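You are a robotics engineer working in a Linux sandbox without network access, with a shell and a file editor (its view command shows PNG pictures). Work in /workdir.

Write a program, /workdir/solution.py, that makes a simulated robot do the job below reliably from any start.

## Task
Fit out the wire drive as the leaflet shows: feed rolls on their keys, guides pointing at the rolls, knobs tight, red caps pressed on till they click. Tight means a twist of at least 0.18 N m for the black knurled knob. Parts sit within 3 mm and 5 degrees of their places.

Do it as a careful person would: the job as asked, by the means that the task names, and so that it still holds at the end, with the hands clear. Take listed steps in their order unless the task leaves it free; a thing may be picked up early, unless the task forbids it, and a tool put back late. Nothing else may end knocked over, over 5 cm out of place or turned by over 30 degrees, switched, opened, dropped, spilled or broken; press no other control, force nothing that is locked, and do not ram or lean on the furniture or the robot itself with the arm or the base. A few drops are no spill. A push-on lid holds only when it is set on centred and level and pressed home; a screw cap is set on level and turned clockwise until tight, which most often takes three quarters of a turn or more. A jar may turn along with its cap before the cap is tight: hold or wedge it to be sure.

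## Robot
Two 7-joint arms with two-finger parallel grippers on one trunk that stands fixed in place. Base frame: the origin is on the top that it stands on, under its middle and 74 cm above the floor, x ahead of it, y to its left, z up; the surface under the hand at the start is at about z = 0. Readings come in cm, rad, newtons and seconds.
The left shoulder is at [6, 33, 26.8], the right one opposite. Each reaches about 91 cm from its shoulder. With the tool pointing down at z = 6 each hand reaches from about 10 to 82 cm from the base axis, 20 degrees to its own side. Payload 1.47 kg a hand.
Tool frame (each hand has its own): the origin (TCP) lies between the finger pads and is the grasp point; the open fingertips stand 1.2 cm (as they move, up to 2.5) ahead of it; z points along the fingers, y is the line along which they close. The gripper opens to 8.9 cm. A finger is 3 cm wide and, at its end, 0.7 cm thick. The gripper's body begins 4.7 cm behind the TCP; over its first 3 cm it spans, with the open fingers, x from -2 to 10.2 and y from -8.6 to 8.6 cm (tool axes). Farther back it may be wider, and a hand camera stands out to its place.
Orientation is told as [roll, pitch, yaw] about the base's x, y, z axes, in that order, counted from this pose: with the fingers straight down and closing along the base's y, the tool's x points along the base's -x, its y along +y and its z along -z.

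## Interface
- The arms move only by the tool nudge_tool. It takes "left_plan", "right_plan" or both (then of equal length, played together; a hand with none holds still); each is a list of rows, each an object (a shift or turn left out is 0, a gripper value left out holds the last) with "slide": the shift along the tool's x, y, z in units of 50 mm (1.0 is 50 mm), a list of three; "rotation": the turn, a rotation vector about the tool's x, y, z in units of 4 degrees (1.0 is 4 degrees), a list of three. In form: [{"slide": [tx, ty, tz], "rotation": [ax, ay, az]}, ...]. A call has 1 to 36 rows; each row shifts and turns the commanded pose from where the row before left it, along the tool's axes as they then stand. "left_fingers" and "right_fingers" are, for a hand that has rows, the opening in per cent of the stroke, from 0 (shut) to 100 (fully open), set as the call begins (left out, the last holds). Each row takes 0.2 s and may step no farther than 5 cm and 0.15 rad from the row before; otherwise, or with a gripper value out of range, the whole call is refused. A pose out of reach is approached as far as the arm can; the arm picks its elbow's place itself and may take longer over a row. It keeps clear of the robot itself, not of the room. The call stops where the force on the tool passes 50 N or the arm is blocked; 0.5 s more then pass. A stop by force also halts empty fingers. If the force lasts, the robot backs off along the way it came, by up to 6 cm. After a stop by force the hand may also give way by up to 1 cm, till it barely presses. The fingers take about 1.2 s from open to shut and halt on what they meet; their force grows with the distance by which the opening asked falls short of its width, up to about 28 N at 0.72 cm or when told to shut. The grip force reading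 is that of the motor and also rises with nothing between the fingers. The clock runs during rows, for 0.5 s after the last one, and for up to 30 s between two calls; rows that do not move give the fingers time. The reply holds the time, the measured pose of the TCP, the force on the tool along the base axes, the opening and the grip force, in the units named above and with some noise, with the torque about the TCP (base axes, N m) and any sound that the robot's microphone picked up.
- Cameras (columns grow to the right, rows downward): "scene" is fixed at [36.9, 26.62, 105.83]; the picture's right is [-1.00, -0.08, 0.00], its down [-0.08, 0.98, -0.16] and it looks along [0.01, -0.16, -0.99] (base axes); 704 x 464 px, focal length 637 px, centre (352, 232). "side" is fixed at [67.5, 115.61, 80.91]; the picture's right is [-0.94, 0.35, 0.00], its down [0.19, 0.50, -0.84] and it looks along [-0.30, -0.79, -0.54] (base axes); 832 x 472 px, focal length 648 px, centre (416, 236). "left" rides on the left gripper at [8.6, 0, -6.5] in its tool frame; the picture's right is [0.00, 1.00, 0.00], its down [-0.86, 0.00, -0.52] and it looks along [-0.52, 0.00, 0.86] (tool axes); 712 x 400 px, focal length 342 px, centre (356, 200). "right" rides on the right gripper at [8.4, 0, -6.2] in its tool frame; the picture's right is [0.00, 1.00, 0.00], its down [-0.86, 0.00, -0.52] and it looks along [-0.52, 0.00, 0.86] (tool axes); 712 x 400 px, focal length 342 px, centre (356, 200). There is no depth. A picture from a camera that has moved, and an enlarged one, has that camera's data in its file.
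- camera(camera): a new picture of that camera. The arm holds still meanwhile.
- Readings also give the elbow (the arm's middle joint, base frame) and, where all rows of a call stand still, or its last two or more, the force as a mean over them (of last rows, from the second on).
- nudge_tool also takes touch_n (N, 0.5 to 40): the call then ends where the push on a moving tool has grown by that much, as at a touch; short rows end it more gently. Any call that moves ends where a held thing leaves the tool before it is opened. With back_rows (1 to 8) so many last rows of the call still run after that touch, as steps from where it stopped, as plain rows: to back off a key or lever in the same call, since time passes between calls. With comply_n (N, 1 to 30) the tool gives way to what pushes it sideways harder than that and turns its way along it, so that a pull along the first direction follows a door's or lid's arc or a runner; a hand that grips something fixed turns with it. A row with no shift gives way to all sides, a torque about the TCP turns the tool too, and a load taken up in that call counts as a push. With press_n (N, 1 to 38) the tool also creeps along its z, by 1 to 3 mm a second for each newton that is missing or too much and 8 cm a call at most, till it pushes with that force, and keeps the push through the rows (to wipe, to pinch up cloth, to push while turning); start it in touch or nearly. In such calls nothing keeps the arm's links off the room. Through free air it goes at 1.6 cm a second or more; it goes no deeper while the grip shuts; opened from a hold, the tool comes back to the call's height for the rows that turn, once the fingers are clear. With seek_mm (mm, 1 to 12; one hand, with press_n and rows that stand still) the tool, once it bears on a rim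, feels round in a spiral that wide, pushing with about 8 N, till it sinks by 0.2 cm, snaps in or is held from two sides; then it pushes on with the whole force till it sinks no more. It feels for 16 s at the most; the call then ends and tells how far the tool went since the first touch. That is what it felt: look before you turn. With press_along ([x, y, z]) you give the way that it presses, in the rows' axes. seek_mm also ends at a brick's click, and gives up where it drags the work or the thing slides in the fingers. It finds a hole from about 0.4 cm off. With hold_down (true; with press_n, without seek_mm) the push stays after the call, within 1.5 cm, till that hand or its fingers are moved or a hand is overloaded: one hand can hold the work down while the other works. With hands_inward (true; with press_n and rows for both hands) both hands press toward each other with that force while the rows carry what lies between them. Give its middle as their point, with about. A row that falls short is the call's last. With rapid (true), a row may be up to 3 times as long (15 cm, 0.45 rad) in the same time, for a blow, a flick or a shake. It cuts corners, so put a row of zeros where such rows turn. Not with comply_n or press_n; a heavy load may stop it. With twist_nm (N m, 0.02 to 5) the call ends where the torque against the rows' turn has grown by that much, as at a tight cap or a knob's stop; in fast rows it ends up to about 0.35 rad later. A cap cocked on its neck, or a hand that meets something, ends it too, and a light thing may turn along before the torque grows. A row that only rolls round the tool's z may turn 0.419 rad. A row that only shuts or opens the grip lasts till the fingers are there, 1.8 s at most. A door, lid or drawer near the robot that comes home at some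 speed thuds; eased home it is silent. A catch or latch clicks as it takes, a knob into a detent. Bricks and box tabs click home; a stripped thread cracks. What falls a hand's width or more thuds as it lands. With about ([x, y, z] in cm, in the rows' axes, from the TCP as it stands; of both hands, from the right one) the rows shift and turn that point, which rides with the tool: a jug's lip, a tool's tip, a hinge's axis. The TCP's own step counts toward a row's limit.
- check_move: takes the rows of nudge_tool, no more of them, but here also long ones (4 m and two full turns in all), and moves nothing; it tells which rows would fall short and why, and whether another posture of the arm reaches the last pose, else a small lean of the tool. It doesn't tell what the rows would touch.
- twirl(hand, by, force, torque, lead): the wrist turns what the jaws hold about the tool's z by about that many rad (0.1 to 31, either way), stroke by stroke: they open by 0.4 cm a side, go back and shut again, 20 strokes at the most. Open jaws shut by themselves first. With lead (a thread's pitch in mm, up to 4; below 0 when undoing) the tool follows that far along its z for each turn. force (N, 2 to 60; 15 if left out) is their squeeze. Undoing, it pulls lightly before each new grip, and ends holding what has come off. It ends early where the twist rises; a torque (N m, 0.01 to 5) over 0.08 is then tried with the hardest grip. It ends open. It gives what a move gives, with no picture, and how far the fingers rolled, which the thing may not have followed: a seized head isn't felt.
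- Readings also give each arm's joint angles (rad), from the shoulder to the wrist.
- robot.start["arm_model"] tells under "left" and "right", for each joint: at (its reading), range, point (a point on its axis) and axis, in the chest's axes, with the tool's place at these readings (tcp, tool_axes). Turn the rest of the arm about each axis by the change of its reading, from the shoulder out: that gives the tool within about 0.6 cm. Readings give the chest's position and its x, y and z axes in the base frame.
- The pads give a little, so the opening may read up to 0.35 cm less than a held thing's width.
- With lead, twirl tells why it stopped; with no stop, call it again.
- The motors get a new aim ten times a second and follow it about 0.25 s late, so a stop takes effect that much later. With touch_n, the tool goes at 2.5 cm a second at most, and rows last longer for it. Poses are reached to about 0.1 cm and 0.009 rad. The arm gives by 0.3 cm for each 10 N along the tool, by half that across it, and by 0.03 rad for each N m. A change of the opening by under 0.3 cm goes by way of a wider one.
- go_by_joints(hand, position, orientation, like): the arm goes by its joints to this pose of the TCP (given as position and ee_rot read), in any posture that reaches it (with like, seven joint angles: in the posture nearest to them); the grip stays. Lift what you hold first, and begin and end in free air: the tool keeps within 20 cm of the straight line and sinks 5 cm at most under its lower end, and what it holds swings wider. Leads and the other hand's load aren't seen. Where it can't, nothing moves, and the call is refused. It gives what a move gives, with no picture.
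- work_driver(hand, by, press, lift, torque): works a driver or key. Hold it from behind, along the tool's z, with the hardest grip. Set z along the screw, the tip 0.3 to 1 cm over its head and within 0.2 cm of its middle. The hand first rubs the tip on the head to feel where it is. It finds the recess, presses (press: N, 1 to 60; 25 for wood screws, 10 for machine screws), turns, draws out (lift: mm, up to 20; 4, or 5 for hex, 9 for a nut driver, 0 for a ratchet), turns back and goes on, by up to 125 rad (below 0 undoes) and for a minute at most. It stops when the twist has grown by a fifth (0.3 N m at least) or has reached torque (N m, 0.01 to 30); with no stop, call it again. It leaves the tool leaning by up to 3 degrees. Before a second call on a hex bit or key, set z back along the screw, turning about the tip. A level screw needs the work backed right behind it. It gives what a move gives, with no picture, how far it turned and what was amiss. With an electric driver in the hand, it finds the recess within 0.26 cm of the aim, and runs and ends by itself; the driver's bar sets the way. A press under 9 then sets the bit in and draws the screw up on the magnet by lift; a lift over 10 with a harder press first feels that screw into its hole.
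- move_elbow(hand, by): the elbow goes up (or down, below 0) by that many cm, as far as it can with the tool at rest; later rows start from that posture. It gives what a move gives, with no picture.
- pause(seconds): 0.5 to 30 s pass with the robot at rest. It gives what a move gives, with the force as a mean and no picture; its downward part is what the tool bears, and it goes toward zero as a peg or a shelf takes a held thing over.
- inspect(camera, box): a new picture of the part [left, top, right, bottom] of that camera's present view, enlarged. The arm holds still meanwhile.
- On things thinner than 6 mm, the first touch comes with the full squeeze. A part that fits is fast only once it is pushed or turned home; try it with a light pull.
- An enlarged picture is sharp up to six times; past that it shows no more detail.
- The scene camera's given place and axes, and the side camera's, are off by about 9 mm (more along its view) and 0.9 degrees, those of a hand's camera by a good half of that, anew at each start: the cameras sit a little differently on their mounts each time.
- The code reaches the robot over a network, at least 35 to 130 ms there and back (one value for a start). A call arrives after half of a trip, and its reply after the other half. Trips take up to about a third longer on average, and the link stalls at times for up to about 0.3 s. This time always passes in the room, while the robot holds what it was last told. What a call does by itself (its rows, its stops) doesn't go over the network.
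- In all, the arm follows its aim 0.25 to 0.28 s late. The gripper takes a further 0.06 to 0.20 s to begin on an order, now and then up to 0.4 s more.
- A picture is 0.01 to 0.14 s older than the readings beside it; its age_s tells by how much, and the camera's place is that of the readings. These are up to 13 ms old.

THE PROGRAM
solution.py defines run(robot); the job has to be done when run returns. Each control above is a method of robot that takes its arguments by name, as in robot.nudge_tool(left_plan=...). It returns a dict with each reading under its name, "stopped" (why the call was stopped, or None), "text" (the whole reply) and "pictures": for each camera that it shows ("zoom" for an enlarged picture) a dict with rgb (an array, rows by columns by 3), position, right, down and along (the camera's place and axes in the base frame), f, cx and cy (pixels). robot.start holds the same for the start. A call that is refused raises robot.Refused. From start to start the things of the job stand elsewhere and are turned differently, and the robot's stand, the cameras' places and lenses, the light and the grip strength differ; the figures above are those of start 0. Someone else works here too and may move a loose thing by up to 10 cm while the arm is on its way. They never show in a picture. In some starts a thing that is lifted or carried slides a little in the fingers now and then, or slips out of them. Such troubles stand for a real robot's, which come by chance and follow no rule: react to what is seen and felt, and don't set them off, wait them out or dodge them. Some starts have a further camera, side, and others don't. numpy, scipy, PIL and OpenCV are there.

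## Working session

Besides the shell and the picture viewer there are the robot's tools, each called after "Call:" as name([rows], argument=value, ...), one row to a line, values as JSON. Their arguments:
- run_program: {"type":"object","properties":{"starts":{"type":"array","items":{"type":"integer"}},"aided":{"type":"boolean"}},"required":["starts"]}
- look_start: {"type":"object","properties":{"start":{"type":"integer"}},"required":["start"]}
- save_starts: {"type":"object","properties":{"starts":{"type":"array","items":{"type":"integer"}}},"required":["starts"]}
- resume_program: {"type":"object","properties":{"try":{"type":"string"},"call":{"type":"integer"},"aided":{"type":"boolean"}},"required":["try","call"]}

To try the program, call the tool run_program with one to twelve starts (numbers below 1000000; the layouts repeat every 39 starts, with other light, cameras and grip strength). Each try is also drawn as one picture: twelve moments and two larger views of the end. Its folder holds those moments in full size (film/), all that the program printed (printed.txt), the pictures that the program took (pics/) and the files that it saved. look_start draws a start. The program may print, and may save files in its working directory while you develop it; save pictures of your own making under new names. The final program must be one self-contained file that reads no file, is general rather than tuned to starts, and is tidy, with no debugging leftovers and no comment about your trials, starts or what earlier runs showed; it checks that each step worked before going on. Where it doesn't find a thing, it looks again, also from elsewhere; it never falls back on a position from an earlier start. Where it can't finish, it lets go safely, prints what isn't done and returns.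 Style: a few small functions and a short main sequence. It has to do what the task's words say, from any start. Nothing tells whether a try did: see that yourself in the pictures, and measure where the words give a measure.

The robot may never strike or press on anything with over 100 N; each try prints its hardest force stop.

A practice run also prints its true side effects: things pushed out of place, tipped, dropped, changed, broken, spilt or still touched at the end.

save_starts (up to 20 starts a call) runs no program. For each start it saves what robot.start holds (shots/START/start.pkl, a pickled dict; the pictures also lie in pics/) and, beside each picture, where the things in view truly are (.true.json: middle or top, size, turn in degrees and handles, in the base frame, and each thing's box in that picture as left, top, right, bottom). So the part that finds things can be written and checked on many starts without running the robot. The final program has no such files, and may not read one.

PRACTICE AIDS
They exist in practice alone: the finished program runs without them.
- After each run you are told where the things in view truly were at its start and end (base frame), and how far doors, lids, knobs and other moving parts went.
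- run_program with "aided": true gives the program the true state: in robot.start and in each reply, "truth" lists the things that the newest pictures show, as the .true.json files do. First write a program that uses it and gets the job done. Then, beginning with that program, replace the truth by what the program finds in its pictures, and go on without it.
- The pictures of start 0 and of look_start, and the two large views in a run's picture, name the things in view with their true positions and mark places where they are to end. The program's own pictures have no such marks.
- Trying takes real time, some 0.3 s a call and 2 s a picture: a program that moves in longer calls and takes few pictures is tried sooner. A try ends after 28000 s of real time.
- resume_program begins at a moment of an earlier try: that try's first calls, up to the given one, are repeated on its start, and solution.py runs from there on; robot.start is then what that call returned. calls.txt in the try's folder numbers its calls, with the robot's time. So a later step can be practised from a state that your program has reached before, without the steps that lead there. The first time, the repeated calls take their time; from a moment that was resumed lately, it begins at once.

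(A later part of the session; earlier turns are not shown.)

```bash
cd /workdir; cat src/a_geometry.py src/b_arm.py src/c_plan.py
```

```text
"""Fit out the wire drive: feed rolls, pressure rolls, guides, knobs, bridge, caps.

Lengths are in cm, angles in rad, and poses are 4 x 4 matrices in the robot's base frame.
"""
from dataclasses import dataclass
from functools import cached_property
from itertools import product

import cv2
import numpy as np
from numpy import pi
from numpy.linalg import inv, norm
from scipy import ndimage
from scipy.spatial.transform import Rotation


class Failed(Exception):
    """A step did not work."""


# ---------------------------------------------------------------- geometry

def pose(x=0.0, y=0.0, z=0.0, rx=0.0, ry=0.0, rz=0.0):
    """A shift, and a turn about the fixed x, y and z axes in that order."""
    T = np.eye(4)
    T[:3, :3] = Rotation.from_euler("xyz", [rx, ry, rz]).as_matrix()
    T[:3, 3] = x, y, z
    return T


def apply(T, points):
    return np.asarray(points, float) @ T[:3, :3].T + T[:3, 3]


def turn_of(T):
    return Rotation.from_matrix(T[..., :3, :3]).as_rotvec()


def yaw_of(T):
    return np.arctan2(T[1, 0], T[0, 0])


def apart(A, B):
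    return norm(A[:3, 3] - B[:3, 3])


def unit(vectors):
    return vectors / (norm(vectors, axis=-1, keepdims=True) + 1e-12)


def grid(*ranges):
    return np.array(list(product(*ranges)), float)


def span(half, step):
    return np.arange(-round(half / step), round(half / step) + 1) * step


def wrap(angle):
    return (angle + pi) % (2 * pi) - pi


def circle(count):
    return np.arange(count) * 2 * pi / count


def box(T, x, y, z, rounding=0.0):
    """A solid that spans the given ranges in frame T, with its upright edges rounded."""
    low, high = np.array([x, y, z], float).T
    return inv(T @ pose(*(low + high) / 2)), (high - low) / 2, rounding


def post(T, radius, z):
    return box(T, (-radius, radius), (-radius, radius), z, radius)


def placed(solids, T):
    return [(own @ inv(T), half, rounding) for own, half, rounding in solids]


def distance(solids, points, far=9.0):
    """Distance of each point from the nearest solid: below 0 inside it, and far at the most."""
    flat = np.ascontiguousarray(points.reshape(-1, 3).T, np.float32)
    nearest, low, high = np.full(flat.shape[1], far, np.float32), flat.min(1), flat.max(1)
    for T, half, rounding in solids:
        if (np.abs(apply(T, (low + high) / 2)) - np.abs(T[:3, :3]) @ (high - low) / 2 < half + far).all():
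            x, y, z = (np.abs(np.float32(T[:3, :3]) @ flat + np.float32(T[:3, 3:]))
                       - np.float32(half - [rounding, rounding, 0])[:, None])
            r = np.sqrt(x.clip(0) ** 2 + y.clip(0) ** 2) + np.minimum(np.maximum(x, y), 0) - np.float32(rounding)
            outside = np.sqrt(r.clip(0) ** 2 + z.clip(0) ** 2)
            nearest = np.minimum(nearest, outside + np.minimum(np.maximum(r, z), 0))
    return nearest.reshape(points.shape[:-1])


def riding(poses, balls):
    """The middles of the balls (x, y, z, radius) when they ride on each of the poses."""
    return balls[:, :3] @ poses[..., :3, :3].swapaxes(-1, -2) + poses[..., None, :3, 3]


def gap(solids, poses, balls):
    """For each pose, the clearance of the balls that ride on it."""
    return (distance(solids, riding(poses, balls), balls[:, 3].max() + 3) - balls[:, 3]).min(-1)


def hidden(solids, eye, points):
    """Which of the points lie in or behind a solid, seen from the eye."""
    behind = np.zeros(points.shape[:-1], bool)
    for T, half, rounding in solids:
        start, half = apply(T, eye), half - [0.15 * rounding, 0.15 * rounding, 0]
        way = apply(T, points) - start + 1e-9
        a, b = (-half - start) / way, (half - start) / way
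        behind |= np.maximum(np.minimum(a, b).max(-1), 0) < np.minimum(np.maximum(a, b).min(-1), 1)
    return behind


def beads(a, b, radius, spacing):
    """Balls in a row from a to b."""
    count = 1 + int(np.ceil(norm(np.subtract(a, b)) / spacing))
    return np.c_[np.linspace(a, b, count), np.full(count, radius)]


# ---------------------------------------------------------------- the robot

ORIGIN = np.eye(4)
DOWN = pose(ry=pi)
STROKE = 8.9
# The right arm stretched upward, from its foot: link, two ends and radius. The left is its mirror image.
LINKS = [(2, (0, 7.5, 26.8), (0, 7.5, 39), 4.8), (2, (0, 0, 40), (0, 0, 47), 5),
         (3, (0, 0, 47), (5.3, 0, 56), 5), (4, (5.3, -9, 56), (-2.5, -9, 67), 4.5),
         (5, (-2.5, 0, 68), (-2.5, 0, 77), 4.5), (5, (-2.5, -6.5, 84), (-2.5, -5.5, 90.4), 3.8),
         (6, (-2.5, 0, 90.4), (-10.1, 0, 90.4), 4.2), (6, (-10.1, 0, 87), (-10.1, 0, 99), 4.2)]
TRUNK = [post(pose(-1), 4.9, (0, 11)), box(ORIGIN, (-12, 6), (-3.2, 3.2), (9, 11.5), 1),
         post(pose(-1, 0, 11, ry=-0.233), 2.2, (0, 120))]
# Starting values for joints 3, 5 and 6: the plain posture, then those that reach near the arm's own foot.
POSTURES = [(0, 0, 1.1)] + [(s * a, s * b, c) for s in (1, -1) for a, b, c in
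                            ((0.8, 0.3, 1.1), (1.3, 1.2, 1.2), (0, 1.6, 0.3), (0.3, 2.6, -0.9), (-0.5, 2.4, -0.9))]


def fingertip(opening):
    """How far the fingertips stand ahead of the TCP."""
    return np.sqrt(5.5 ** 2 - (opening / 2 - 0.9) ** 2) - 2.99


def finger_balls(opening):
    """Points on the outside of both fingers."""
    rows = [beads((-half, opening / 2 + out, fingertip(opening) - back),
                  (half, opening / 2 + out, fingertip(opening) - back), 0, 0.5 if back == 0 else 1)
            for back, out, half in ((0, 0, 1.5), (0, 0.7, 1.5), (1, 0.7, 1.5), (1, 1.2, 0.9), (2, 0, 1.5),
                                    (2, 0.7, 1.5), (2.4, 1.2, 0.9), (3.8, 0, 1.5), (3.8, 0.7, 1.5),
                                    (3.8, 2.0, 1.1), (5, 3.3, 1.1), (6.1, 4.1, 1.1))]
    side = np.vstack(rows)
    return np.vstack([side, side * [1, -1, 1, 1]])


def finger_solids(opening):
    """The fingers as they stand in a hand camera's view."""
    return [box(pose(0, 0, fingertip(opening), rz=turn) @ pose(y=opening / 2), x, y, z) for turn in (0, pi)
            for x, y, z in (((-1.6, 1.6), (0.06, 0.8), (-4, 0.1)), ((-1, 1), (0.7, 1.4), (-4, -1.1)),
                            ((-1.6, 1.6), (0.1, 2.4), (-8, -3.2)), ((-1.6, 1.6), (2, 4.5), (-8, -4.4)))]


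def body_balls():
    """The gripper's body with its knuckles, motor box and camera."""
    return np.vstack([beads((0, -4, -6.7), (0, 4, -6.7), 2.1, 1.4), beads((0, -6, -7), (0, 6, -7), 1.5, 12),
                      beads((0, -3, -9.5), (0, 3, -9.5), 3, 2), beads((0, -2, -13), (0, 2, -13), 3.9, 2),
                      beads((-4, -1.5, -9.5), (-4, 1.5, -9.5), 1.8, 1.5), beads((3, 0, -12), (9, 0, -8), 1, 1.5),
                      beads((9.2, 0, -7.3), (9.2, 0, -7.3), 2.5, 1)])


BODY = body_balls()


class Arm:
    """One arm: its kinematics and shape, and the calls that move it."""

    def __init__(self, robot, name):
        self.robot, self.name, self.reply = robot, name, robot.start
        model, chest = robot.start["arm_model"][name], np.array(robot.start["chest position"])
        self.limits = np.array(model["range"]).T + [[0.07], [-0.07]]
        self.axes, self.points = np.array(model["axis"]), model["point"] + chest
        self.at, self.tcp = np.array(model["at"]), np.eye(4)
        self.tcp[:3, :3], self.tcp[:3, 3] = np.transpose(model["tool_axes"]), model["tcp"] + chest
        self.foot, self.aim = pose(*self.points[0, :2]), self.tool
        self.side = np.sign(self.axes[0, 2])
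        upright = self.frames(np.zeros(7))
        self.links = [(7, np.c_[apply(self.tcp, BODY[:, :3]), BODY[:, 3]])]
        for link, a, b, radius in LINKS:
            ends = apply(inv(upright[link]) @ self.foot, np.array([a, b]) * [1, self.side, 1])
            self.links.append((link, beads(*ends, radius, 4)))
        self.column = [post(self.foot, 6.4, (0, 1.2)), post(self.foot, 5.2, (0, 32)),
                       box(self.foot, (-9.5, 0), (-2.5, 2.5), (0, 5))]

    def frames(self, q):
        """How each link has moved from the model's posture, for joint angles q (..., 7)."""
        T = np.broadcast_to(ORIGIN, q.shape[:-1] + (4, 4))
        frames = [T]
        for i, (axis, point) in enumerate(zip(self.axes, self.points)):
            K = np.zeros((4, 4))
            K[:3, :3] = np.cross(np.eye(3), axis / norm(axis))
            K[:3, 3] = -K[:3, :3] @ point
            angle = (q[..., i] - self.at[i])[..., None, None]
            T = T @ (ORIGIN + np.sin(angle) * K + (1 - np.cos(angle)) * K @ K)
            frames.append(T)
        return frames

    def forward(self, q):
        return self.frames(q)[7] @ self.tcp

    def inverse(self, goals, q, steps=14):
        """Joint angles near q for each of the goals, and whether they reach it."""
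        q = np.array(np.broadcast_to(q, (len(goals), 7)), float)
        for _ in range(steps):
            frames = np.stack(self.frames(q), 1)
            T = frames[:, 7] @ self.tcp
            error = np.c_[goals[:, :3, 3] - T[:, :3, 3], 20 * turn_of(goals @ inv(T))]
            axes = np.einsum("nkij,kj->nki", frames[:, :7, :3, :3], self.axes)
            points = np.einsum("nkij,kj->nki", frames[:, :7, :3, :3], self.points) + frames[:, :7, :3, 3]
            J = np.concatenate([np.cross(axes, T[:, None, :3, 3] - points), 20 * axes], 2)
            J[:, :6] *= np.where((q <= self.limits[0]) | (q >= self.limits[1]), 0.1, 1)[:, :6, None]
            step = (J @ np.linalg.solve(J.swapaxes(1, 2) @ J + 0.1 * np.eye(6), error[..., None]))[..., 0]
            q += step / np.maximum(1, np.abs(step).max(1, keepdims=True) / 0.5)
            q[:, :6] = np.clip(q[:, :6], *self.limits[:, :6])
        return q, norm(error, axis=1) < 0.05

    def solve(self, goals, postures):
        """Joint angles for each of the goals in its kind of posture, and whether they reach it."""
        wrist = (goals @ [0, 0, -24.7, 1])[:, :3] - self.foot[:3, 3]
        reach = np.clip((norm(wrist[:, :2], axis=1) - 30) / 40, 0, 1)
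        q = np.tile([0, -0.5, 0, 2.7, 0, 0, 0], (len(goals), 1))
        q[:, [2, 4, 5]] = postures
        q += np.outer(reach, [0, 1.2, 0, -1.6, 0, 0.3, 0])
        offset = self.forward(q)[:, :2, 3] - self.foot[:2, 3]
        q[:, 0] = self.side * wrap(np.arctan2(wrist[:, 1], wrist[:, 0]) - np.arctan2(offset[:, 1], offset[:, 0]))
        twist = inv(self.forward(q)) @ goals
        q[:, 6] = self.side * np.arctan2(twist[:, 1, 0] - twist[:, 0, 1], twist[:, 0, 0] + twist[:, 1, 1])
        q, reached = self.inverse(goals, q, 18)
        q[:, 6] = wrap(q[:, 6])
        return q, reached & (np.abs(q[:, 6]) < self.limits[1, 6] - 0.15)

    def link_gap(self, solids, q):
        """Clearance of the links from the solids, and of the wrist and hand from the arm's own first links."""
        frames = self.frames(q)
        points = np.concatenate([riding(frames[link], balls) for link, balls in self.links], -2)
        link, radius = np.array([(link, ball[3]) for link, balls in self.links for ball in balls]).T
        spans = norm(points[..., link < 3, None, :] - points[..., None, link > 5, :], axis=-1)
        return np.min([(distance(solids, points[..., link < 7, :]) - radius[link < 7]).min(-1),
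                       (distance(self.column, points[..., link > 4, :]) - radius[link > 4]).min(-1),
                       (spans - radius[link < 3, None] - radius[link > 5]).min((-1, -2))], 0)

    def solids(self):
        """The arm as it stands, as an obstacle for the other one."""
        frames = self.frames(self.q)
        groups = [(frames[link], balls) for link, balls in self.links[1:]]
        groups.append((self.tool, np.array([[0, 0, -1, 5], [0, 0, -8, 7], [9, 0, -7, 3.0]])))
        return self.column + [post(pose(*apply(T, ball[:3])), ball[3], (-ball[3], ball[3]))
                              for T, balls in groups for ball in balls[::max(1, len(balls) // 2)]]

    def read(self, what):
        return np.array(self.reply[f"{self.name}_{what}"])

    @property
    def q(self):
        return self.read("joint angles")

    @property
    def tool(self):
        return pose(*self.read("position"), *self.read("ee_rot")) @ DOWN

    @property
    def opening(self):
        return float(self.read("width"))

    def call(self, control, aim=None, **arguments):
        """Run a control, and keep track of the commanded pose; returns why it stopped early, if it did."""
        try:
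            self.reply = getattr(self.robot, control)(**arguments)
        except self.robot.Refused as refusal:
            raise Failed(f"{control} was refused: {refusal}")
        arrived = aim is not None and not self.reply["stopped"] and apart(aim, self.tool) < 0.25
        self.aim = aim if arrived else self.tool
        return self.reply["stopped"]

    def nudge(self, rows, aim=None, **options):
        return self.call("nudge_tool", aim, **{f"{self.name}_plan": rows}, **options)

    def glide(self, goal, step=2.0, **options):
        """Go straight to the goal, by so much in each row, and come to rest."""
        change = inv(self.aim) @ goal
        shift, turn = change[:3, 3], turn_of(change)
        count = int(np.clip(np.ceil(max(norm(shift), 16 * norm(turn)) / step), 1, 34))
        rows = [{"slide": Rotation.from_rotvec(-turn * i / count).apply(shift / count / 5).tolist(),
                 "rotation": (np.degrees(turn / count) / 4).tolist()} for i in range(count)]
        return self.nudge(rows + [{}], goal, **options)

    def move(self, goal, step=2.0, **options):
        """Glide through free air."""
        stopped = self.glide(goal, step, **options)
        if stopped or apart(self.tool, goal) > 0.5:
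            raise Failed(f"the {self.name} hand did not arrive ({stopped})")

    def grip(self, opening):
        self.nudge([{}], self.aim, **{f"{self.name}_fingers": min(100.0, 100 * opening / STROKE)})

    def swing(self, goal):
        """Go to the joint angles, in short pieces so that the way stays the one that was checked."""
        start = self.q
        for q in np.linspace(start, goal, 2 + int(np.abs(goal - start)[:6].max() / 0.9))[1:]:
            T = self.forward(q)
            orientation = Rotation.from_matrix((T @ DOWN)[:3, :3]).as_euler("xyz")
            try:
                self.call("go_by_joints", T, hand=self.name, position=T[:3, 3].tolist(),
                          orientation=orientation.tolist(), like=q.tolist())
            except Failed:
                note("gliding instead", q, T)
                for between in np.linspace(self.q, q, 5)[1:]:
                    self.move(self.forward(between), touch_n=15)
            if self.reply["stopped"] or np.abs(self.q - q).max() > 1:
                raise Failed(f"the {self.name} arm did not arrive ({self.reply['stopped']})")


# ---------------------------------------------------------------- ways through the room

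def hand_balls(opening, load=None):
    """The whole hand in the tool's frame, with what it carries."""
    return np.vstack([finger_balls(opening), BODY] + ([] if load is None else [load]))


def postures_for(arm, solids, goals, hovers):
    """For each goal, the cost and the angles of the best posture at its hover pose that also reaches the goal."""
    count, kinds = len(goals), len(POSTURES)
    q, reached = arm.solve(np.repeat(goals, kinds, 0), np.tile(POSTURES, (count, 1)))
    above, reached_above = arm.inverse(np.repeat(hovers, kinds, 0), q, 8)
    both = np.stack([q, above], 1)
    slack = np.minimum(both - arm.limits[0], arm.limits[1] - both).min((1, 2))
    good = reached & reached_above & (slack > 0.03) & (np.abs(q - above).max(1) < 0.9)
    cost = np.full(len(q), np.inf)
    if good.any():
        room = arm.link_gap(solids, both[good]).min(1)
        cost[good] = (np.where(room < 0.3, np.inf, 0.3 * np.maximum(0, 3 - room))
                      + 3 * np.maximum(0, 0.3 - slack[good]) + 0.2 * np.abs(q[good, 2])
                      + np.abs(above[good] - arm.q) @ [0.05, 0.05, 0.1, 0.05, 0.15, 0.05, 0.04])
    best = cost.reshape(count, kinds).argmin(1) + kinds * np.arange(count)
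    return cost[best], above[best]


def route(arm, goal, solids, load=None):
    """Joint angles to pass on a clear way from where the arm stands to the goal, grown from both ends."""
    hand, ends, chance = hand_balls(arm.opening, load), np.array([arm.q, goal]), np.random.default_rng(0)

    def room(q):
        return np.minimum(arm.link_gap(solids, q) + 1, gap(solids + arm.column, arm.forward(q), hand))

    def clear(a, b):
        q = np.linspace(a, b, 3 + int(np.abs(b - a) @ [14, 14, 10, 10, 6, 6, 3]))
        needed = np.minimum(2.5, at_ends - 0.15 + 3 * norm(q[:, None] - ends, axis=2)).min(1)
        return all((room(q[i::3]) >= needed[i::3]).all() for i in (1, 0, 2))

    def step(q, attempt):
        T = arm.forward(q)
        if attempt < 6:
            return arm.inverse((pose(z=max(3, 19 + attempt // 2 * 7 - T[2, 3])) @ T)[None], q)[0][0]
        if attempt % 4 < 2:
            return arm.inverse((pose(*chance.normal((0, 0, 6), 9)) @ T)[None], q)[0][0]
        return q + chance.normal(0, [0.6, 0.3, 0.4, 0.3, 0.4, 0.4, 0.8])

    def shortened(way):
        far = next(i for i in range(len(way) - 1, 0, -1) if i == 1 or clear(way[0], way[i]))
        return [way[far]] + (shortened(way[far:]) if far < len(way) - 1 else [])

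    at_ends, trees = room(ends), [[[q]] for q in ends]
    if clear(*ends):
        return [goal]
    for attempt in range(500):
        tree, other = trees[attempt % 2], trees[1 - attempt % 2]
        branch = tree[-1 if attempt < 6 else chance.integers(len(tree))]
        q = step(branch[-1], attempt).clip(*arm.limits)
        if clear(branch[-1], q):
            tree.append(branch + [q])
            meeting = min(other, key=lambda way: norm(way[-1] - q) + chance.random() * (attempt > 5) - 0.3 * len(way))
            if clear(q, meeting[-1]):
                return shortened((tree[-1] + meeting[::-1])[::1 - 2 * (attempt % 2)])
    raise Failed(f"there is no clear way for the {arm.name} arm")
```

```bash
cd /workdir; cat src/d_shapes.py src/e_vision.py
```

```text
# ---------------------------------------------------------------- shapes

RED, GREEN, YELLOW, DARK, GREY, TABLE = range(6)


def lathe(profile, T=ORIGIN, count=24):
    """Rings about the z axis, one for each (radius, height) of the profile."""
    radius, z = np.array(profile, float).T[:, :, None]
    radius, angle = radius / np.cos(pi / count), circle(count) + pi / count
    return apply(T, np.stack([radius * np.cos(angle), radius * np.sin(angle), z + 0 * angle], -1))


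def brick(x, y, z, T=ORIGIN):
    return apply(T, lathe([(0, z[0]), (1, z[0]), (1, z[1]), (0, z[1])], count=4) * [x, y, 1])


def hole(x, y, T, count=24):
    """The rim of a hole that goes down from T, with these half widths."""
    return apply(T, lathe([(1.01, 0.002), (1, 0.002), (1, -0.1)], count=count) * [x, y, 1])


class Shape:
    """Surfaces given as rings and their tones, with points along their edges and on their faces."""

    def __init__(self, *surfaces, spacing=0.25):
        quads, tones, edges = [], [], []
        for rings, tone in surfaces:
            after = np.roll(rings, -1, 1)
            face = len(quads) + np.arange(rings[1:, :, 0].size).reshape(len(rings) - 1, -1)
            quads += list(np.stack([rings[:-1], after[:-1], after[1:], rings[1:]], 2).reshape(-1, 4, 3))
            tones += list(np.repeat(np.broadcast_to(tone, len(face)), face.shape[1]))
            for a, b, one, other in ((rings[1:-1], after[1:-1], face[:-1], face[1:]),
                                     (rings[:-1], rings[1:], np.roll(face, 1, 1), face)):
                edges += zip(a.reshape(-1, 3), b.reshape(-1, 3), one.ravel(), other.ravel())
        self.quads, tones = np.array(quads), np.array(tones)
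        areas = np.cross(self.quads[:, 2] - self.quads[:, 0], self.quads[:, 3] - self.quads[:, 1])
        self.normals, areas = unit(areas), norm(areas, axis=1)
        self.inward = np.cross(self.normals[:, None], np.roll(self.quads, -1, 1) - self.quads)
        rows = [(a + (b - a) * (i + 0.5) / count, unit(b - a), (one, other)) for a, b, one, other in edges
                for count in [int(norm(b - a) / spacing + 0.8)] for i in range(count)]
        self.points, self.tangents, self.sides = (np.array(column) for column in zip(*rows))
        one, other = self.sides.T
        self.sharp = ((self.normals[one] * self.normals[other]).sum(1) < 0.75) | (tones[one] != tones[other])
        chance = np.random.default_rng(0)
        self.faces = chance.choice(len(areas), 200, p=areas / areas.sum())
        self.spots = np.einsum("nk,nki->ni", chance.dirichlet([2] * 4, 200), self.quads[self.faces])
        self.tones = tones[self.faces]

    def seen(self, T, eye, blockers=()):
        """Which edge points and which face points the eye sees when the shape stands at T."""
        own_eye = apply(inv(T), eye)
        height = ((own_eye - self.quads[:, 0]) * self.normals).sum(1)
        front = height > 0
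        one, other = front[self.sides].T
        seen = np.r_[(one != other) | (one & self.sharp), front[self.faces]]
        points = np.vstack([self.points, self.spots])[seen]
        rays = own_eye - points
        share = 1 - height[front] / (rays @ self.normals[front].T + 1e-12)
        i, k = np.nonzero((share * norm(rays, axis=1)[:, None] > 0.03) & (share < 1))
        hits, k = points[i] + share[i, k, None] * rays[i], np.flatnonzero(front)[k]
        inside = (np.einsum("nki,nki->nk", hits[:, None] - self.quads[k], self.inward[k]) >= -1e-9).all(1)
        seen[seen] = ~(np.isin(np.arange(len(points)), i[inside]) | hidden(blockers, eye, apply(T, points)))
        return seen[:len(self.points)], seen[len(self.points):]


# ---------------------------------------------------------------- pictures

class View:
    """A picture in logarithmic colours, with its camera's pose and lens, the table's colour and what is in the way."""

    def __init__(self, shade, T, f, centre, table=None, blockers=()):
        self.shade, self.T, self.f, self.centre, self.table, self.blockers = shade, T, f, centre, table, list(blockers)
        self.eye, self.size = T[:3, 3], np.array(shade.shape[1::-1])

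    @staticmethod
    def of(picture, T=None):
        if T is None:
            T = pose(*picture["position"])
            T[:3, :3] = Rotation.from_matrix(np.transpose([picture[k] for k in ("right", "down", "along")])).as_matrix()
        return View(np.log(np.float32(picture["rgb"]) + 8), T, picture["f"], np.array([picture["cx"], picture["cy"]]) - 0.5)

    def project(self, points):
        q = (points - self.eye) @ self.T[:3, :3]
        return q[..., :2] / np.maximum(q[..., 2:], 0.1) * self.f + self.centre

    def onto(self, pixels, z):
        """Where the rays through the pixels meet the level z."""
        rays = (pixels - self.centre) / self.f @ self.T[:3, :2].T + self.T[:3, 2]
        return self.eye + rays * (z - self.eye[2]) / np.minimum(rays[..., 2:], -1e-3)

    def scale(self, point):
        """Pixels for each cm at the point."""
        return self.f / max((point - self.eye) @ self.T[:3, 2], 1)

    def shows(self, points):
        pixels = self.project(points)
        return ((pixels > 3) & (pixels < self.size - 4)).all(-1)

    def pixels(self):
        return np.stack(np.meshgrid(*map(np.arange, self.size)), -1)

    def blocked(self, solids, z):
        """For each pixel, whether a solid hides the level z."""
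        coarse = hidden(solids + self.blockers, self.eye, self.onto(self.pixels()[1::4, 1::4], z))
        return cv2.resize(np.float32(coarse), self.size.tolist()) > 0.1

    def at(self, pixels):
        return cv2.remap(self.shade, np.float32(pixels), None, cv2.INTER_LINEAR, borderMode=cv2.BORDER_REPLICATE)

    def patch(self, point, half, scale):
        """The part of the picture round the point, at so many pixels for each cm."""
        zoom, size = scale / self.scale(point), int(2 * half * scale)
        shift = size / 2 - zoom * self.project(point)
        shade = cv2.GaussianBlur(self.shade, (0, 0), 0.4 / zoom) if zoom < 0.8 else self.shade
        shade = cv2.warpAffine(shade, np.c_[zoom * np.eye(2), shift], (size, size), borderMode=cv2.BORDER_REPLICATE)
        return View(shade, self.T, self.f * zoom, self.centre * zoom + shift, self.table, self.blockers)

    @cached_property
    def tones(self):
        """How far each pixel is red, green, yellow, dark, grey or like the table."""
        r, g, b = np.moveaxis(cv2.GaussianBlur(self.shade, (0, 0), 1) - np.float32(self.table), -1, 0)
        red, green, yellow, dark, blue = np.clip([(r - g - 0.3 - 0.4 * np.maximum(g - b, 0)) / 0.2, (g - r - 0.28) / 0.2,
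                                                  (g - b - 0.15) / 0.2, (-np.maximum(r, g) - 0.5) / 0.3,
                                                  (b - r - 0.04) / 0.07], 0, 1)
        plain = 1 - np.maximum.reduce([red, green, yellow])
        return np.array([red, green, yellow * np.clip((r - g + 0.1) / 0.1, 0, 1) * (1 - red), dark * plain,
                         blue * plain * (1 - dark), (1 - blue) * plain * (1 - dark)])

    @cached_property
    def edges(self):
        """How near each pixel is to an edge, for eight directions."""
        smooth = cv2.GaussianBlur(self.shade, (0, 0), 0.7)
        du, dv = cv2.Sobel(smooth, -1, 1, 0) / 8, cv2.Sobel(smooth, -1, 0, 1) / 8
        total, layers = norm(np.hypot(du, dv), axis=-1) + 1e-6, []
        for angle in circle(8) / 2:
            across = norm(du * np.float32(np.cos(angle)) + dv * np.float32(np.sin(angle)), axis=-1)
            layers.append(cv2.GaussianBlur(across / (across + 0.04) * (across / total) ** 4, (0, 0), 0.8))
        return np.array(layers)


def outline(view, shape, T, edges):
    """The chosen edge points of the shape at T, and the directions across these edges in the picture."""
    points = apply(T, shape.points[edges])
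    along = unit(view.project(points + 0.01 * shape.tangents[edges] @ T[:3, :3].T) - view.project(points))
    return points, along[:, ::-1] * [1, -1]


def match(view, shape, poses, shifts, blockers=(), tone_weight=0.0):
    """Try each pose at each shift; the best one and its score."""
    def score(layers, which, points):
        u, v = np.moveaxis(np.clip(view.project(points + shifts[:, None]) + 0.5, 0, view.size - 1).astype(int), -1, 0)
        return layers[which, v, u].sum(1) / (len(points) + 2)

    best = poses[0], 0.0
    for T in poses:
        edges, faces = shape.seen(T, view.eye, [*blockers, *view.blockers])
        points, across = outline(view, shape, T, edges)
        directions = np.round(np.arctan2(across[:, 1], across[:, 0]) * 8 / pi).astype(int) % 8
        scores = (1 - tone_weight) * score(view.edges, directions, points)
        if tone_weight:
            scores += tone_weight * score(view.tones, shape.tones[faces], apply(T, shape.spots[faces]))
        if scores.max() > best[1]:
            best = pose(*shifts[scores.argmax()]) @ T, scores.max()
    return best


def settle(errors, spread, tolerance, rounds=4):
    """The values, each within about its spread of zero, that bring most of the errors within the tolerance."""
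    x = np.zeros(len(spread))
    for _ in range(rounds):
        e = errors(x * spread)
        J = np.transpose([errors((x + 1e-4 * step) * spread) - e for step in np.eye(len(x))]) / 1e-4
        weighted = J.T * 40 / len(e) / (tolerance ** 2 + e ** 2)
        x -= np.linalg.solve(weighted @ J + np.eye(len(x)), weighted @ e + x)
    return x * spread


@dataclass
class Fit:
    """A shape's pose, the share of its edges that the picture bears out, and where it shows them."""
    pose: np.ndarray
    support: float = 0.0
    count: int = 0
    points: np.ndarray = None
    pixels: np.ndarray = None
    across: np.ndarray = None

    def errors(self, view, T):
        """How far the edges of the shape at T lie from those in the picture, in cm."""
        return ((view.project(apply(T, self.points)) - self.pixels) * self.across).sum(1) / view.scale(self.pose[:3, 3])


def refine(view, shape, start, spread, blockers=(), axes=ORIGIN, reaches=(0.25, 0.15, 0.08, 0.06)):
    """Draw the shape's edges onto the picture's, moving it by about spread (x, y, z, rx, ry, rz in the axes)."""
    frame = axes.copy()
    frame[:3, 3] = apply(start, shape.spots.mean(0))
    scale, fit = view.scale(frame[:3, 3]), Fit(start)

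    def moved(x):
        return frame @ pose(*x) @ inv(frame) @ start

    for reach in reaches:
        edges = shape.seen(fit.pose, view.eye, [*blockers, *view.blockers])[0] & view.shows(apply(fit.pose, shape.points))
        if edges.sum() < 12:
            return Fit(start)
        points, across = outline(view, shape, fit.pose, edges)
        steps = span(max(reach * scale, 1.5) + 2, 0.5)
        lines = view.project(points)[:, None] + steps[:, None] * across[:, None]
        slope = 2 * norm(ndimage.gaussian_filter1d(view.at(lines), max(1.6, scale / 30), axis=1, order=1), axis=2)
        left, middle, right = slope[:, 2:-4], slope[:, 3:-3], slope[:, 4:-2]
        peaks = (middle > left) & (middle >= right) & (middle > 0.025 / max(1, scale / 40))
        k = (peaks * np.sqrt(middle) * np.exp(-(steps[3:-3] / steps[-3]) ** 2)).argmax(1)
        i = np.flatnonzero(peaks[np.arange(len(k)), k])
        if len(i) < 10:
            return Fit(start)
        a, b, c = left[i, k[i]], middle[i, k[i]], right[i, k[i]]
        pixels = lines[i, k[i] + 3] + (0.25 * (a - c) / (a - 2 * b + c))[:, None] * across[i]
        fit = Fit(fit.pose, 0, edges.sum(), shape.points[edges][i], pixels, across[i])
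        fit.pose = moved(settle(lambda x: fit.errors(view, moved(x)), np.array(spread), reach / 3))
        fit.support = (np.abs(fit.errors(view, fit.pose)) < 0.04 + 0.5 / scale).sum() / edges.sum()
    return fit
```

```bash
cd /workdir; cat src/f_things.py src/g_bench.py
```

```text
# ---------------------------------------------------------------- the drive and its parts
# The drive's frame lies on its plate, with x from IN to OUT and y toward the motor.

PLATE = 7.8
TABLE_TOP = box(ORIGIN, (-200, 200), (-200, 200), (-50, 0))
SHAFTS = [pose(x, -1.9) for x in (-3.4, 3.4)]
AXLES = [pose(x, 1.9) for x in (-3.4, 3.4)]
SOCKETS = [pose(x) for x in (-7.8, 0, 7.8)]
DRIVE = Shape(*[(hole(0.75, 0.555, T @ pose(z=-0.07), 4), DARK) for T in SOCKETS],
              *[(lathe([(0, 0), (r, 0), (r, 0.2), (r - 0.02, 0.25), (r - 0.07, 0.27), (0, 0.27)], T), DARK)
                for r, posts in ((1.19, SHAFTS), (0.99, AXLES)) for T in posts], spacing=0.18)
RACK = pose(20, 7, -PLATE)
LEAN = pose(rx=-0.52)
# The leaflet's drawings: how far across and up the sheet, and how dark.
DRAWINGS = [(-15.3, 22.3, 2), (-5.2, 21.3, 1), (4.8, 21.3, 1), (15, 21.3, 1), (-15.3, 12.3, 1), (-5.2, 12.3, 1),
            (4.8, 10.5, 0.7), (-10, 4.3, 2), (10, 3, 2)]


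def pins(drive):
    return ([post(drive @ T, 0.5, (0.3, 3.25)) for T in AXLES] + [post(drive @ T, 0.7, (0.3, 1.45)) for T in SHAFTS]
            + [post(drive @ T, 0.3, (1.45, 2.6)) for T in SHAFTS])


@dataclass(eq=False)
class Kind:
    """A kind of part. Its frame lies in the middle of its foot, and x points to its nose or keyway."""
    name: str
    tone: int
    shape: Shape
    solids: list
    rests: list  # how it can lie on the table, upright first
    pinches: list  # where the pads may close along y, and the width there
    spins: int  # how many equal pinches there are round its z axis
    twins: int  # how many turns about its z axis fit the drive equally


@dataclass(eq=False)
class Part:
    kind: Kind
    pose: np.ndarray
    quality: float = 0.0

    @property
    def middle(self):
        return apply(self.pose, inv(self.kind.solids[0][0])[:3, 3])

    @property
    def upright(self):
        return self.pose[2, 2] > 0.9

    def solids(self):
        return placed(self.kind.solids, self.pose)


def round_kind(name, tone, radius, height, pinch, profile, tones=None, twins=24):
    rests = [ORIGIN, pose(0, height / 2, radius, rx=pi / 2)] + [pose(z=height, rx=pi)] * (height > radius)
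    return Kind(name, tone, Shape((lathe(profile), tones or tone)), [post(ORIGIN, radius, (0, height))], rests,
                [(pose(z=pinch), 2 * radius)], 24, twins)


def roll(name, tone, bore, tones, twins):
    profile = [(bore, 0), (1.08, 0), (1.79, 0), (1.79, 1.19), (1.08, 1.19), (bore, 1.19), (bore, 0)]
    return round_kind(name, tone, 1.8, 1.2, 0.75, profile, tones, twins)


def guide(name, tone, *profiles, twins=1):
    """A block on its peg, with a nose or funnel ahead and behind."""
    ends = [(profile, pose(z=1.88, ry=side * pi / 2)) for profile, side in zip(profiles, (1, -1))]
    shape = Shape((brick(0.7, 0.5, (0, 1)), tone), (brick(0.99, 0.69, (1.01, 3.59)), tone),
                  *[(lathe(profile, T, 12), tone) for profile, T in ends])
    solids = [box(ORIGIN, (-1, 1), (-0.7, 0.7), (0, 3.6))] + [post(T, p[0][0] + 0.1, (1, p[-1][1])) for p, T in ends]
    rests = [ORIGIN, pose(0, 1.8, 0.7, rx=pi / 2), pose(0, -1.8, 0.7, rx=-pi / 2), pose(z=3.6, rx=pi)]
    pinches = [(pose(z=2.0), 1.4), (pose(z=3.1), 1.4), (pose(z=3.1, rz=pi / 2), 2.0),
               (pose(z=1.8, rx=pi / 2), 3.6), (pose(z=1.8, rx=-pi / 2), 3.6)]
    return Kind(name, tone, shape, solids, rests, pinches, 2, twins)


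NOSE = [(0.4, 1), (0.4, 2.1), (0.16, 3), (0, 3)]
SHORT_NOSE = [(0.4, 1), (0.4, 1.3), (0.16, 2.2), (0, 2.2)]
FUNNEL = [(0.4, 1), (0.68, 2.2), (0, 2.2)]
FEED_ROLL = roll("feed roll", GREY, 0.76, GREY, 1)
PRESSURE_ROLL = roll("pressure roll", DARK, 0.56, [YELLOW, DARK, DARK, DARK, YELLOW, YELLOW], 24)
INLET = guide("green guide", GREEN, NOSE, FUNNEL)
MIDDLE = guide("white guide", GREY, SHORT_NOSE, SHORT_NOSE, twins=2)
OUTLET = guide("brass guide", YELLOW, NOSE)
KNOB = round_kind("knob", DARK, 1.3, 2.6, 1.85,
                  [(0, 0), (0.98, 0), (0.98, 1.1), (1.25, 1.1), (1.25, 2.4), (1.13, 2.6), (0, 2.6)])
CAP = round_kind("cap", RED, 0.9, 1.5, 0.8, [(0, 0), (0.9, 0), (0.9, 1.28), (0.7, 1.5), (0, 1.5)])
BRIDGE = Kind("bridge", YELLOW,
              Shape((brick(4.59, 0.89, (0, 1)), YELLOW), *[(hole(0.54, 0.54, pose(x, 0, 1)), DARK) for x in (-3.4, 3.4)]),
              [box(ORIGIN, (-4.6, 4.6), (-0.9, 0.9), (0, 1))], [ORIGIN, pose(0, 0.5, 0.9, rx=pi / 2)],
              [(pose(x, 0, 0.7), 1.8) for x in (0, 2.75, -2.75)], 2, 2)
KINDS = [FEED_ROLL, PRESSURE_ROLL, INLET, MIDDLE, OUTLET, KNOB, BRIDGE, CAP]
# The leaflet's steps: each part, and where its foot comes to rest in the drive's frame.
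JOB = ([(FEED_ROLL, T @ pose(z=0.28)) for T in SHAFTS] + [(PRESSURE_ROLL, T @ pose(z=0.28)) for T in AXLES]
       + [(INLET, SOCKETS[0] @ pose(z=-1)), (MIDDLE, SOCKETS[1] @ pose(z=-1)), (OUTLET, SOCKETS[2] @ pose(z=-1, rz=pi))]
       + [(KNOB, T @ pose(z=1.48)) for T in SHAFTS] + [(BRIDGE, pose(0, 1.9, 1.48))]
       + [(CAP, T @ pose(z=2.48)) for T in AXLES])


# ---------------------------------------------------------------- the bench

class Camera:
    """A camera whose pose is given with each look, since the one in its pictures is a little off."""

    def __init__(self, robot, name):
        self.robot, self.name, self.first = robot, name, View.of(robot.start["pictures"][name])

    def look(self, T, point=None, half=3.0):
        """A new picture from the pose T, enlarged round the point if one is given."""
        if point is None:
            return View.of(self.robot.camera(camera=self.name)["pictures"][self.name], T)
        view = View(self.first.shade, T, self.first.f, self.first.centre)
        size = view.size * np.clip(2 * half * view.scale(point) / view.size[1], 1 / 6, 1)
        corner = np.clip(view.project(point) - size / 2, 0, view.size - size)
        picture = self.robot.inspect(camera=self.name, box=[int(edge) for edge in (*corner, *(corner + size))])
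        return View.of(picture["pictures"]["zoom"], T)


class Hand(Arm):
    """An arm with its camera, and the drive's pose as this camera has measured it."""

    def __init__(self, robot, name):
        super().__init__(robot, name)
        self.camera, self.drive = Camera(robot, name), None
        self.mount = inv(self.tool) @ self.camera.first.T

    def look(self, point=None, half=3.0):
        view = self.camera.look(self.tool @ self.mount, point, half)
        view.blockers = placed(finger_solids(self.opening), self.tool)
        return view

    def viewpoints(self, point, away, yaws, pitches):
        """Tool poses from which the camera looks at the point."""
        back = pose(*-apply(self.mount, (0, 0, away)))
        return np.array([pose(*point, 0, pitch, yaw) @ DOWN @ back for yaw, pitch in product(yaws, pitches)])


class Bench:
    """What is known of the table and the things on it."""

    def __init__(self, robot):
        self.scene, self.hands = Camera(robot, "scene"), [Hand(robot, "left"), Hand(robot, "right")]
        self.scene_pose, self.drive, self.leaflet, self.keys = self.scene.first.T, None, None, []
        self.loose, self.fitted, self.chance = [], [], np.random.default_rng(0)

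    def look(self, point=None, half=3.0):
        view = self.scene.look(self.scene_pose, point, half)
        view.blockers = [solid for hand in self.hands for solid in hand.solids()]
        return view

    def fixtures(self):
        D = self.drive
        slope, width = (D @ pose(0, 9, -PLATE), 40) if self.leaflet is None else (self.leaflet, 21.5)
        return TRUNK + [box(D, (-10.8, 10.8), (-5, 5), (-PLATE, 0)), box(D, (-11, 11), (-6, 6), (-PLATE, -7.1)),
                        post(D @ pose(z=-3.9, rx=-pi / 2), 2.9, (4, 14)),
                        box(D @ RACK, (-5.2, 5.2), (-2.4, 2.4), (0, 1.3)),
                        box(slope @ LEAN, (-width, width), (-0.3, 15), (0, 31.5)),
                        box(D, (-200, 200), (42, 99), (-20, 200))]

    def solids(self, hand, but=None):
        """Everything that the hand has to keep clear of."""
        others = [solid for other in self.hands if other is not hand for solid in other.solids()]
        parts = [solid for part in self.loose + self.fitted if part is not but for solid in part.solids()]
        return [TABLE_TOP] + self.fixtures() + pins(self.drive) + parts + others

    def travel(self, hand, q, load=None):
        for via in route(hand, q, self.solids(hand), load):
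            hand.swing(via)

    def visit(self, hand, goals, costs=0.0):
        """Take the empty hand to the handiest of the goals; False if it can reach none."""
        solids = self.solids(hand)
        cost, q = postures_for(hand, solids, goals, goals)
        cost = np.where(gap(solids + hand.column, goals, hand_balls(hand.opening)) > 1.5, cost + costs, np.inf)
        for i in np.argsort(cost)[:min(3, np.isfinite(cost).sum())]:
            try:
                self.travel(hand, q[i])
            except Failed as failure:
                note("Trying another way:", failure)
                continue
            hand.nudge([{}], hand.aim)
            return True
        return False

    def park(self, hand):
        spots = [hand.foot @ pose(rz=angle) @ pose(28, 0, 36) for angle in circle(16)]
        goals = np.array([spot @ pose(rz=yaw) @ DOWN for spot in spots for yaw in (pi / 2, pi, -pi / 2)])
        nearness = np.maximum(0, 62 - norm(goals[:, :2, 3] - self.drive[:2, 3], axis=1))
        if not self.visit(hand, goals, 0.05 * nearness):
            raise Failed(f"there is no room to park the {hand.name} arm")


# ---------------------------------------------------------------- finding the drive

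def drive_guesses(view):
    """Poses at which the picture looks most like the plate, with its dark sockets and collars."""
    x, y = np.meshgrid(span(10, 0.25), span(4.25, 0.25))
    collars = np.hypot(np.abs(x) - 3.4, np.abs(y) - 1.9)
    sockets = (np.abs((x + 3.9) % 7.8 - 3.9) < 0.75) & (np.abs(y) < 0.56)
    pattern = cv2.GaussianBlur(np.float32(1 - sockets - (collars < 1.1) + 0.7 * (collars < 0.55)), (0, 0), 0.8)
    level = np.stack([*np.meshgrid(span(50, 0.25), span(50, 0.25)), np.zeros((401, 401))], -1)
    middle, guesses = view.onto(view.centre, PLATE), []
    for yaw in circle(45) / 2:
        T = pose(*middle, rz=yaw)
        top = cv2.GaussianBlur(view.at(view.project(apply(T, level))).mean(2), (0, 0), 0.6)
        _, score, _, (column, row) = cv2.minMaxLoc(cv2.matchTemplate(top, pattern, cv2.TM_CCOEFF_NORMED))
        guesses.append((score, T @ pose(column * 0.25 - 40, row * 0.25 - 45.75)))
    guesses = [T for _, T in sorted(guesses, key=lambda guess: -guess[0])]
    return [T for i, T in enumerate(guesses) if all(apart(T, earlier) > 5 for earlier in guesses[:i])][:3]


def fit_drive(view, guess, doubt, spread):
    turns = [guess @ pose(rz=turn) for turn in span(0.08, 0.04)]
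    shifts = grid(span(doubt, 0.25), span(doubt, 0.25), span(spread[2], 0.8))
    T = match(view.patch(guess[:3, 3], 14, 5), DRIVE, turns, shifts, pins(guess))[0]
    return refine(view, DRIVE, T, spread, pins(T), reaches=(0.4, 0.3, 0.2, 0.1, 0.07, 0.05))


def find_drive(bench):
    """Look for the drive with the scene camera; draw the arms in and aside where they hide it."""
    for aside in (0, 12, -24, None):
        for guess in drive_guesses(bench.look()):
            view = bench.scene.look(bench.scene_pose, guess[:3, 3], 12)
            fit = max((fit_drive(view, guess @ pose(rz=turn), 0.75, (1, 1, 0, 0, 0, 0.1)) for turn in (0, pi)),
                      key=lambda fit: fit.support)
            note("drive", fit.support)
            if fit.support > 0.5:
                return fit.pose
        for hand in bench.hands * (aside is not None):
            x, y = hand.tool[:2, 3] - hand.foot[:2, 3]
            inward = min(0, 28 - np.hypot(x, y))
            hand.glide(pose(*apply(pose(rz=np.arctan2(y, x)), (inward, aside, 3))) @ hand.tool, 1, touch_n=8)
    raise Failed("the drive was not found")


def with_table(bench, view):
    """The view with the table's colour taken from the open table round the drive."""
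    points = apply(bench.drive, grid(span(36, 1), span(24, 1), [-PLATE]))
    solids = bench.fixtures() + view.blockers + [solid for hand in bench.hands for solid in hand.column]
    points = points[view.shows(points) & ~hidden(solids, view.eye, points)]
    colours = view.at(view.project(points)[None])[0] if len(points) > 30 else view.shade.reshape(-1, 3)
    green = np.median(colours[:, 1])
    view.table = green + np.median(colours - colours[:, 1:2], 0)
    return view


def find_leaflet(view, drive):
    """The pose of the leaflet's foot, found by its dark drawings; None if the picture does not show it."""
    sheet = grid(span(19.5, 1.5), [0], 14 + span(13.5, 1.5))
    ink = sum(dark * np.exp(-((sheet[:, 0] - x) / 4) ** 2 - ((sheet[:, 2] - z) / 2.7) ** 2) for x, z, dark in DRAWINGS)
    ink = unit(ink - ink.mean())
    best = drive @ pose(0, 19, -PLATE)
    grey, cm = view.shade.mean(2), view.scale(apply(best @ LEAN, (0, 0, 14)))
    grey[view.blocked([], 0)] = np.median(grey)
    darkness = np.clip(cv2.GaussianBlur(grey, (0, 0), 4 * cm) - cv2.GaussianBlur(grey, (0, 0), 0.9 * cm), -0.2, 0.4)
    for half, step, turn in ((21, 1.4, 0.45), (1.5, 0.3, 0.08)):
        tries = []
        shifts = grid(span(half, step), span(0.7 * half, 0.7 * step), [0])
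        for yaw in span(turn, turn / 7):
            points = apply(best @ pose(rz=yaw) @ LEAN, sheet) + (shifts @ best[:3, :3].T)[:, None]
            seen = cv2.remap(darkness, np.float32(view.project(points)), None, cv2.INTER_LINEAR)
            scores = unit(seen - seen.mean(1, keepdims=True)) @ ink
            tries.append((scores.max(), best @ pose(*shifts[scores.argmax()], rz=yaw)))
        score, best = max(tries, key=lambda tried: tried[0])
    note("leaflet", score)
    return best if score > 0.66 else None


def calibrate(bench, hand):
    """Look at the drive from all sides, and solve for the camera's place on the hand and the drive's pose."""
    sights, leeway = [], span(0.45, 0.15)
    for yaw in yaw_of(bench.drive) + circle(6) + pi / 2:
        aim = bench.drive[:3, 3] + apply(pose(rz=yaw), (0, 3 * (-1) ** len(sights), 0))
        if bench.visit(hand, hand.viewpoints(aim, 17.5, yaw + leeway, (0, 0.25)),
                       np.add.outer(3 * np.abs(leeway), (0, 0.5)).ravel()):
            view = hand.look(bench.drive[:3, 3], 7.5)
            fit = fit_drive(view, bench.drive, 3, (1, 1, 1.6, 0.05, 0.05, 0.1))
            if fit.support > 0.6:
                sights.append((view, fit))
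    if len(sights) < 4:
        raise Failed(f"the {hand.name} camera has not seen enough of the drive")

    def drive(x):
        return bench.drive @ pose(x[6], x[7], rz=x[8])

    def errors(x):
        return np.concatenate([fit.errors(view, view.T @ inv(view.T @ pose(*x[:6])) @ drive(x)) for view, fit in sights])

    x = settle(errors, np.array([1, 1, 2, 0.03, 0.03, 0.03, 3, 3, 0.1]), 0.04, 12)
    note("calibration", x, np.median(np.abs(errors(x))), [round(fit.support, 2) for _, fit in sights])
    if np.median(np.abs(errors(x))) > 0.05:
        raise Failed(f"the {hand.name} camera's pictures of the drive disagree")
    hand.mount, hand.drive = hand.mount @ pose(*x[:6]), drive(x)
    return sights


def find_key(sights, shaft):
    """The angle at which the brass key stands on the shaft."""
    angles = circle(360)
    key = np.r_[grid([0.9], span(0.1, 0.05), (0.5, 0.7, 0.9)), grid((0.78, 0.85), span(0.1, 0.05), [1.1])]
    points = np.array([apply(shaft @ pose(rz=angle), key) for angle in angles])
    score, weight = 0.0, 0.1
    for view, fit in sights:
        r, _, b = view.at(view.project(apply(fit.pose, points))).mean(1).T
        x, y, _ = apply(inv(fit.pose @ shaft), view.eye)
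        facing = np.cos(angles - np.arctan2(y, x)).clip(0) ** 2
        score, weight = score + facing * (r - b - np.median(r - b)), weight + facing
    score = ndimage.gaussian_filter1d(score / weight, 4, mode="wrap")
    if score.max() < 0.2:
        raise Failed("a shaft's key was not found")
    return angles[score.argmax()]
```

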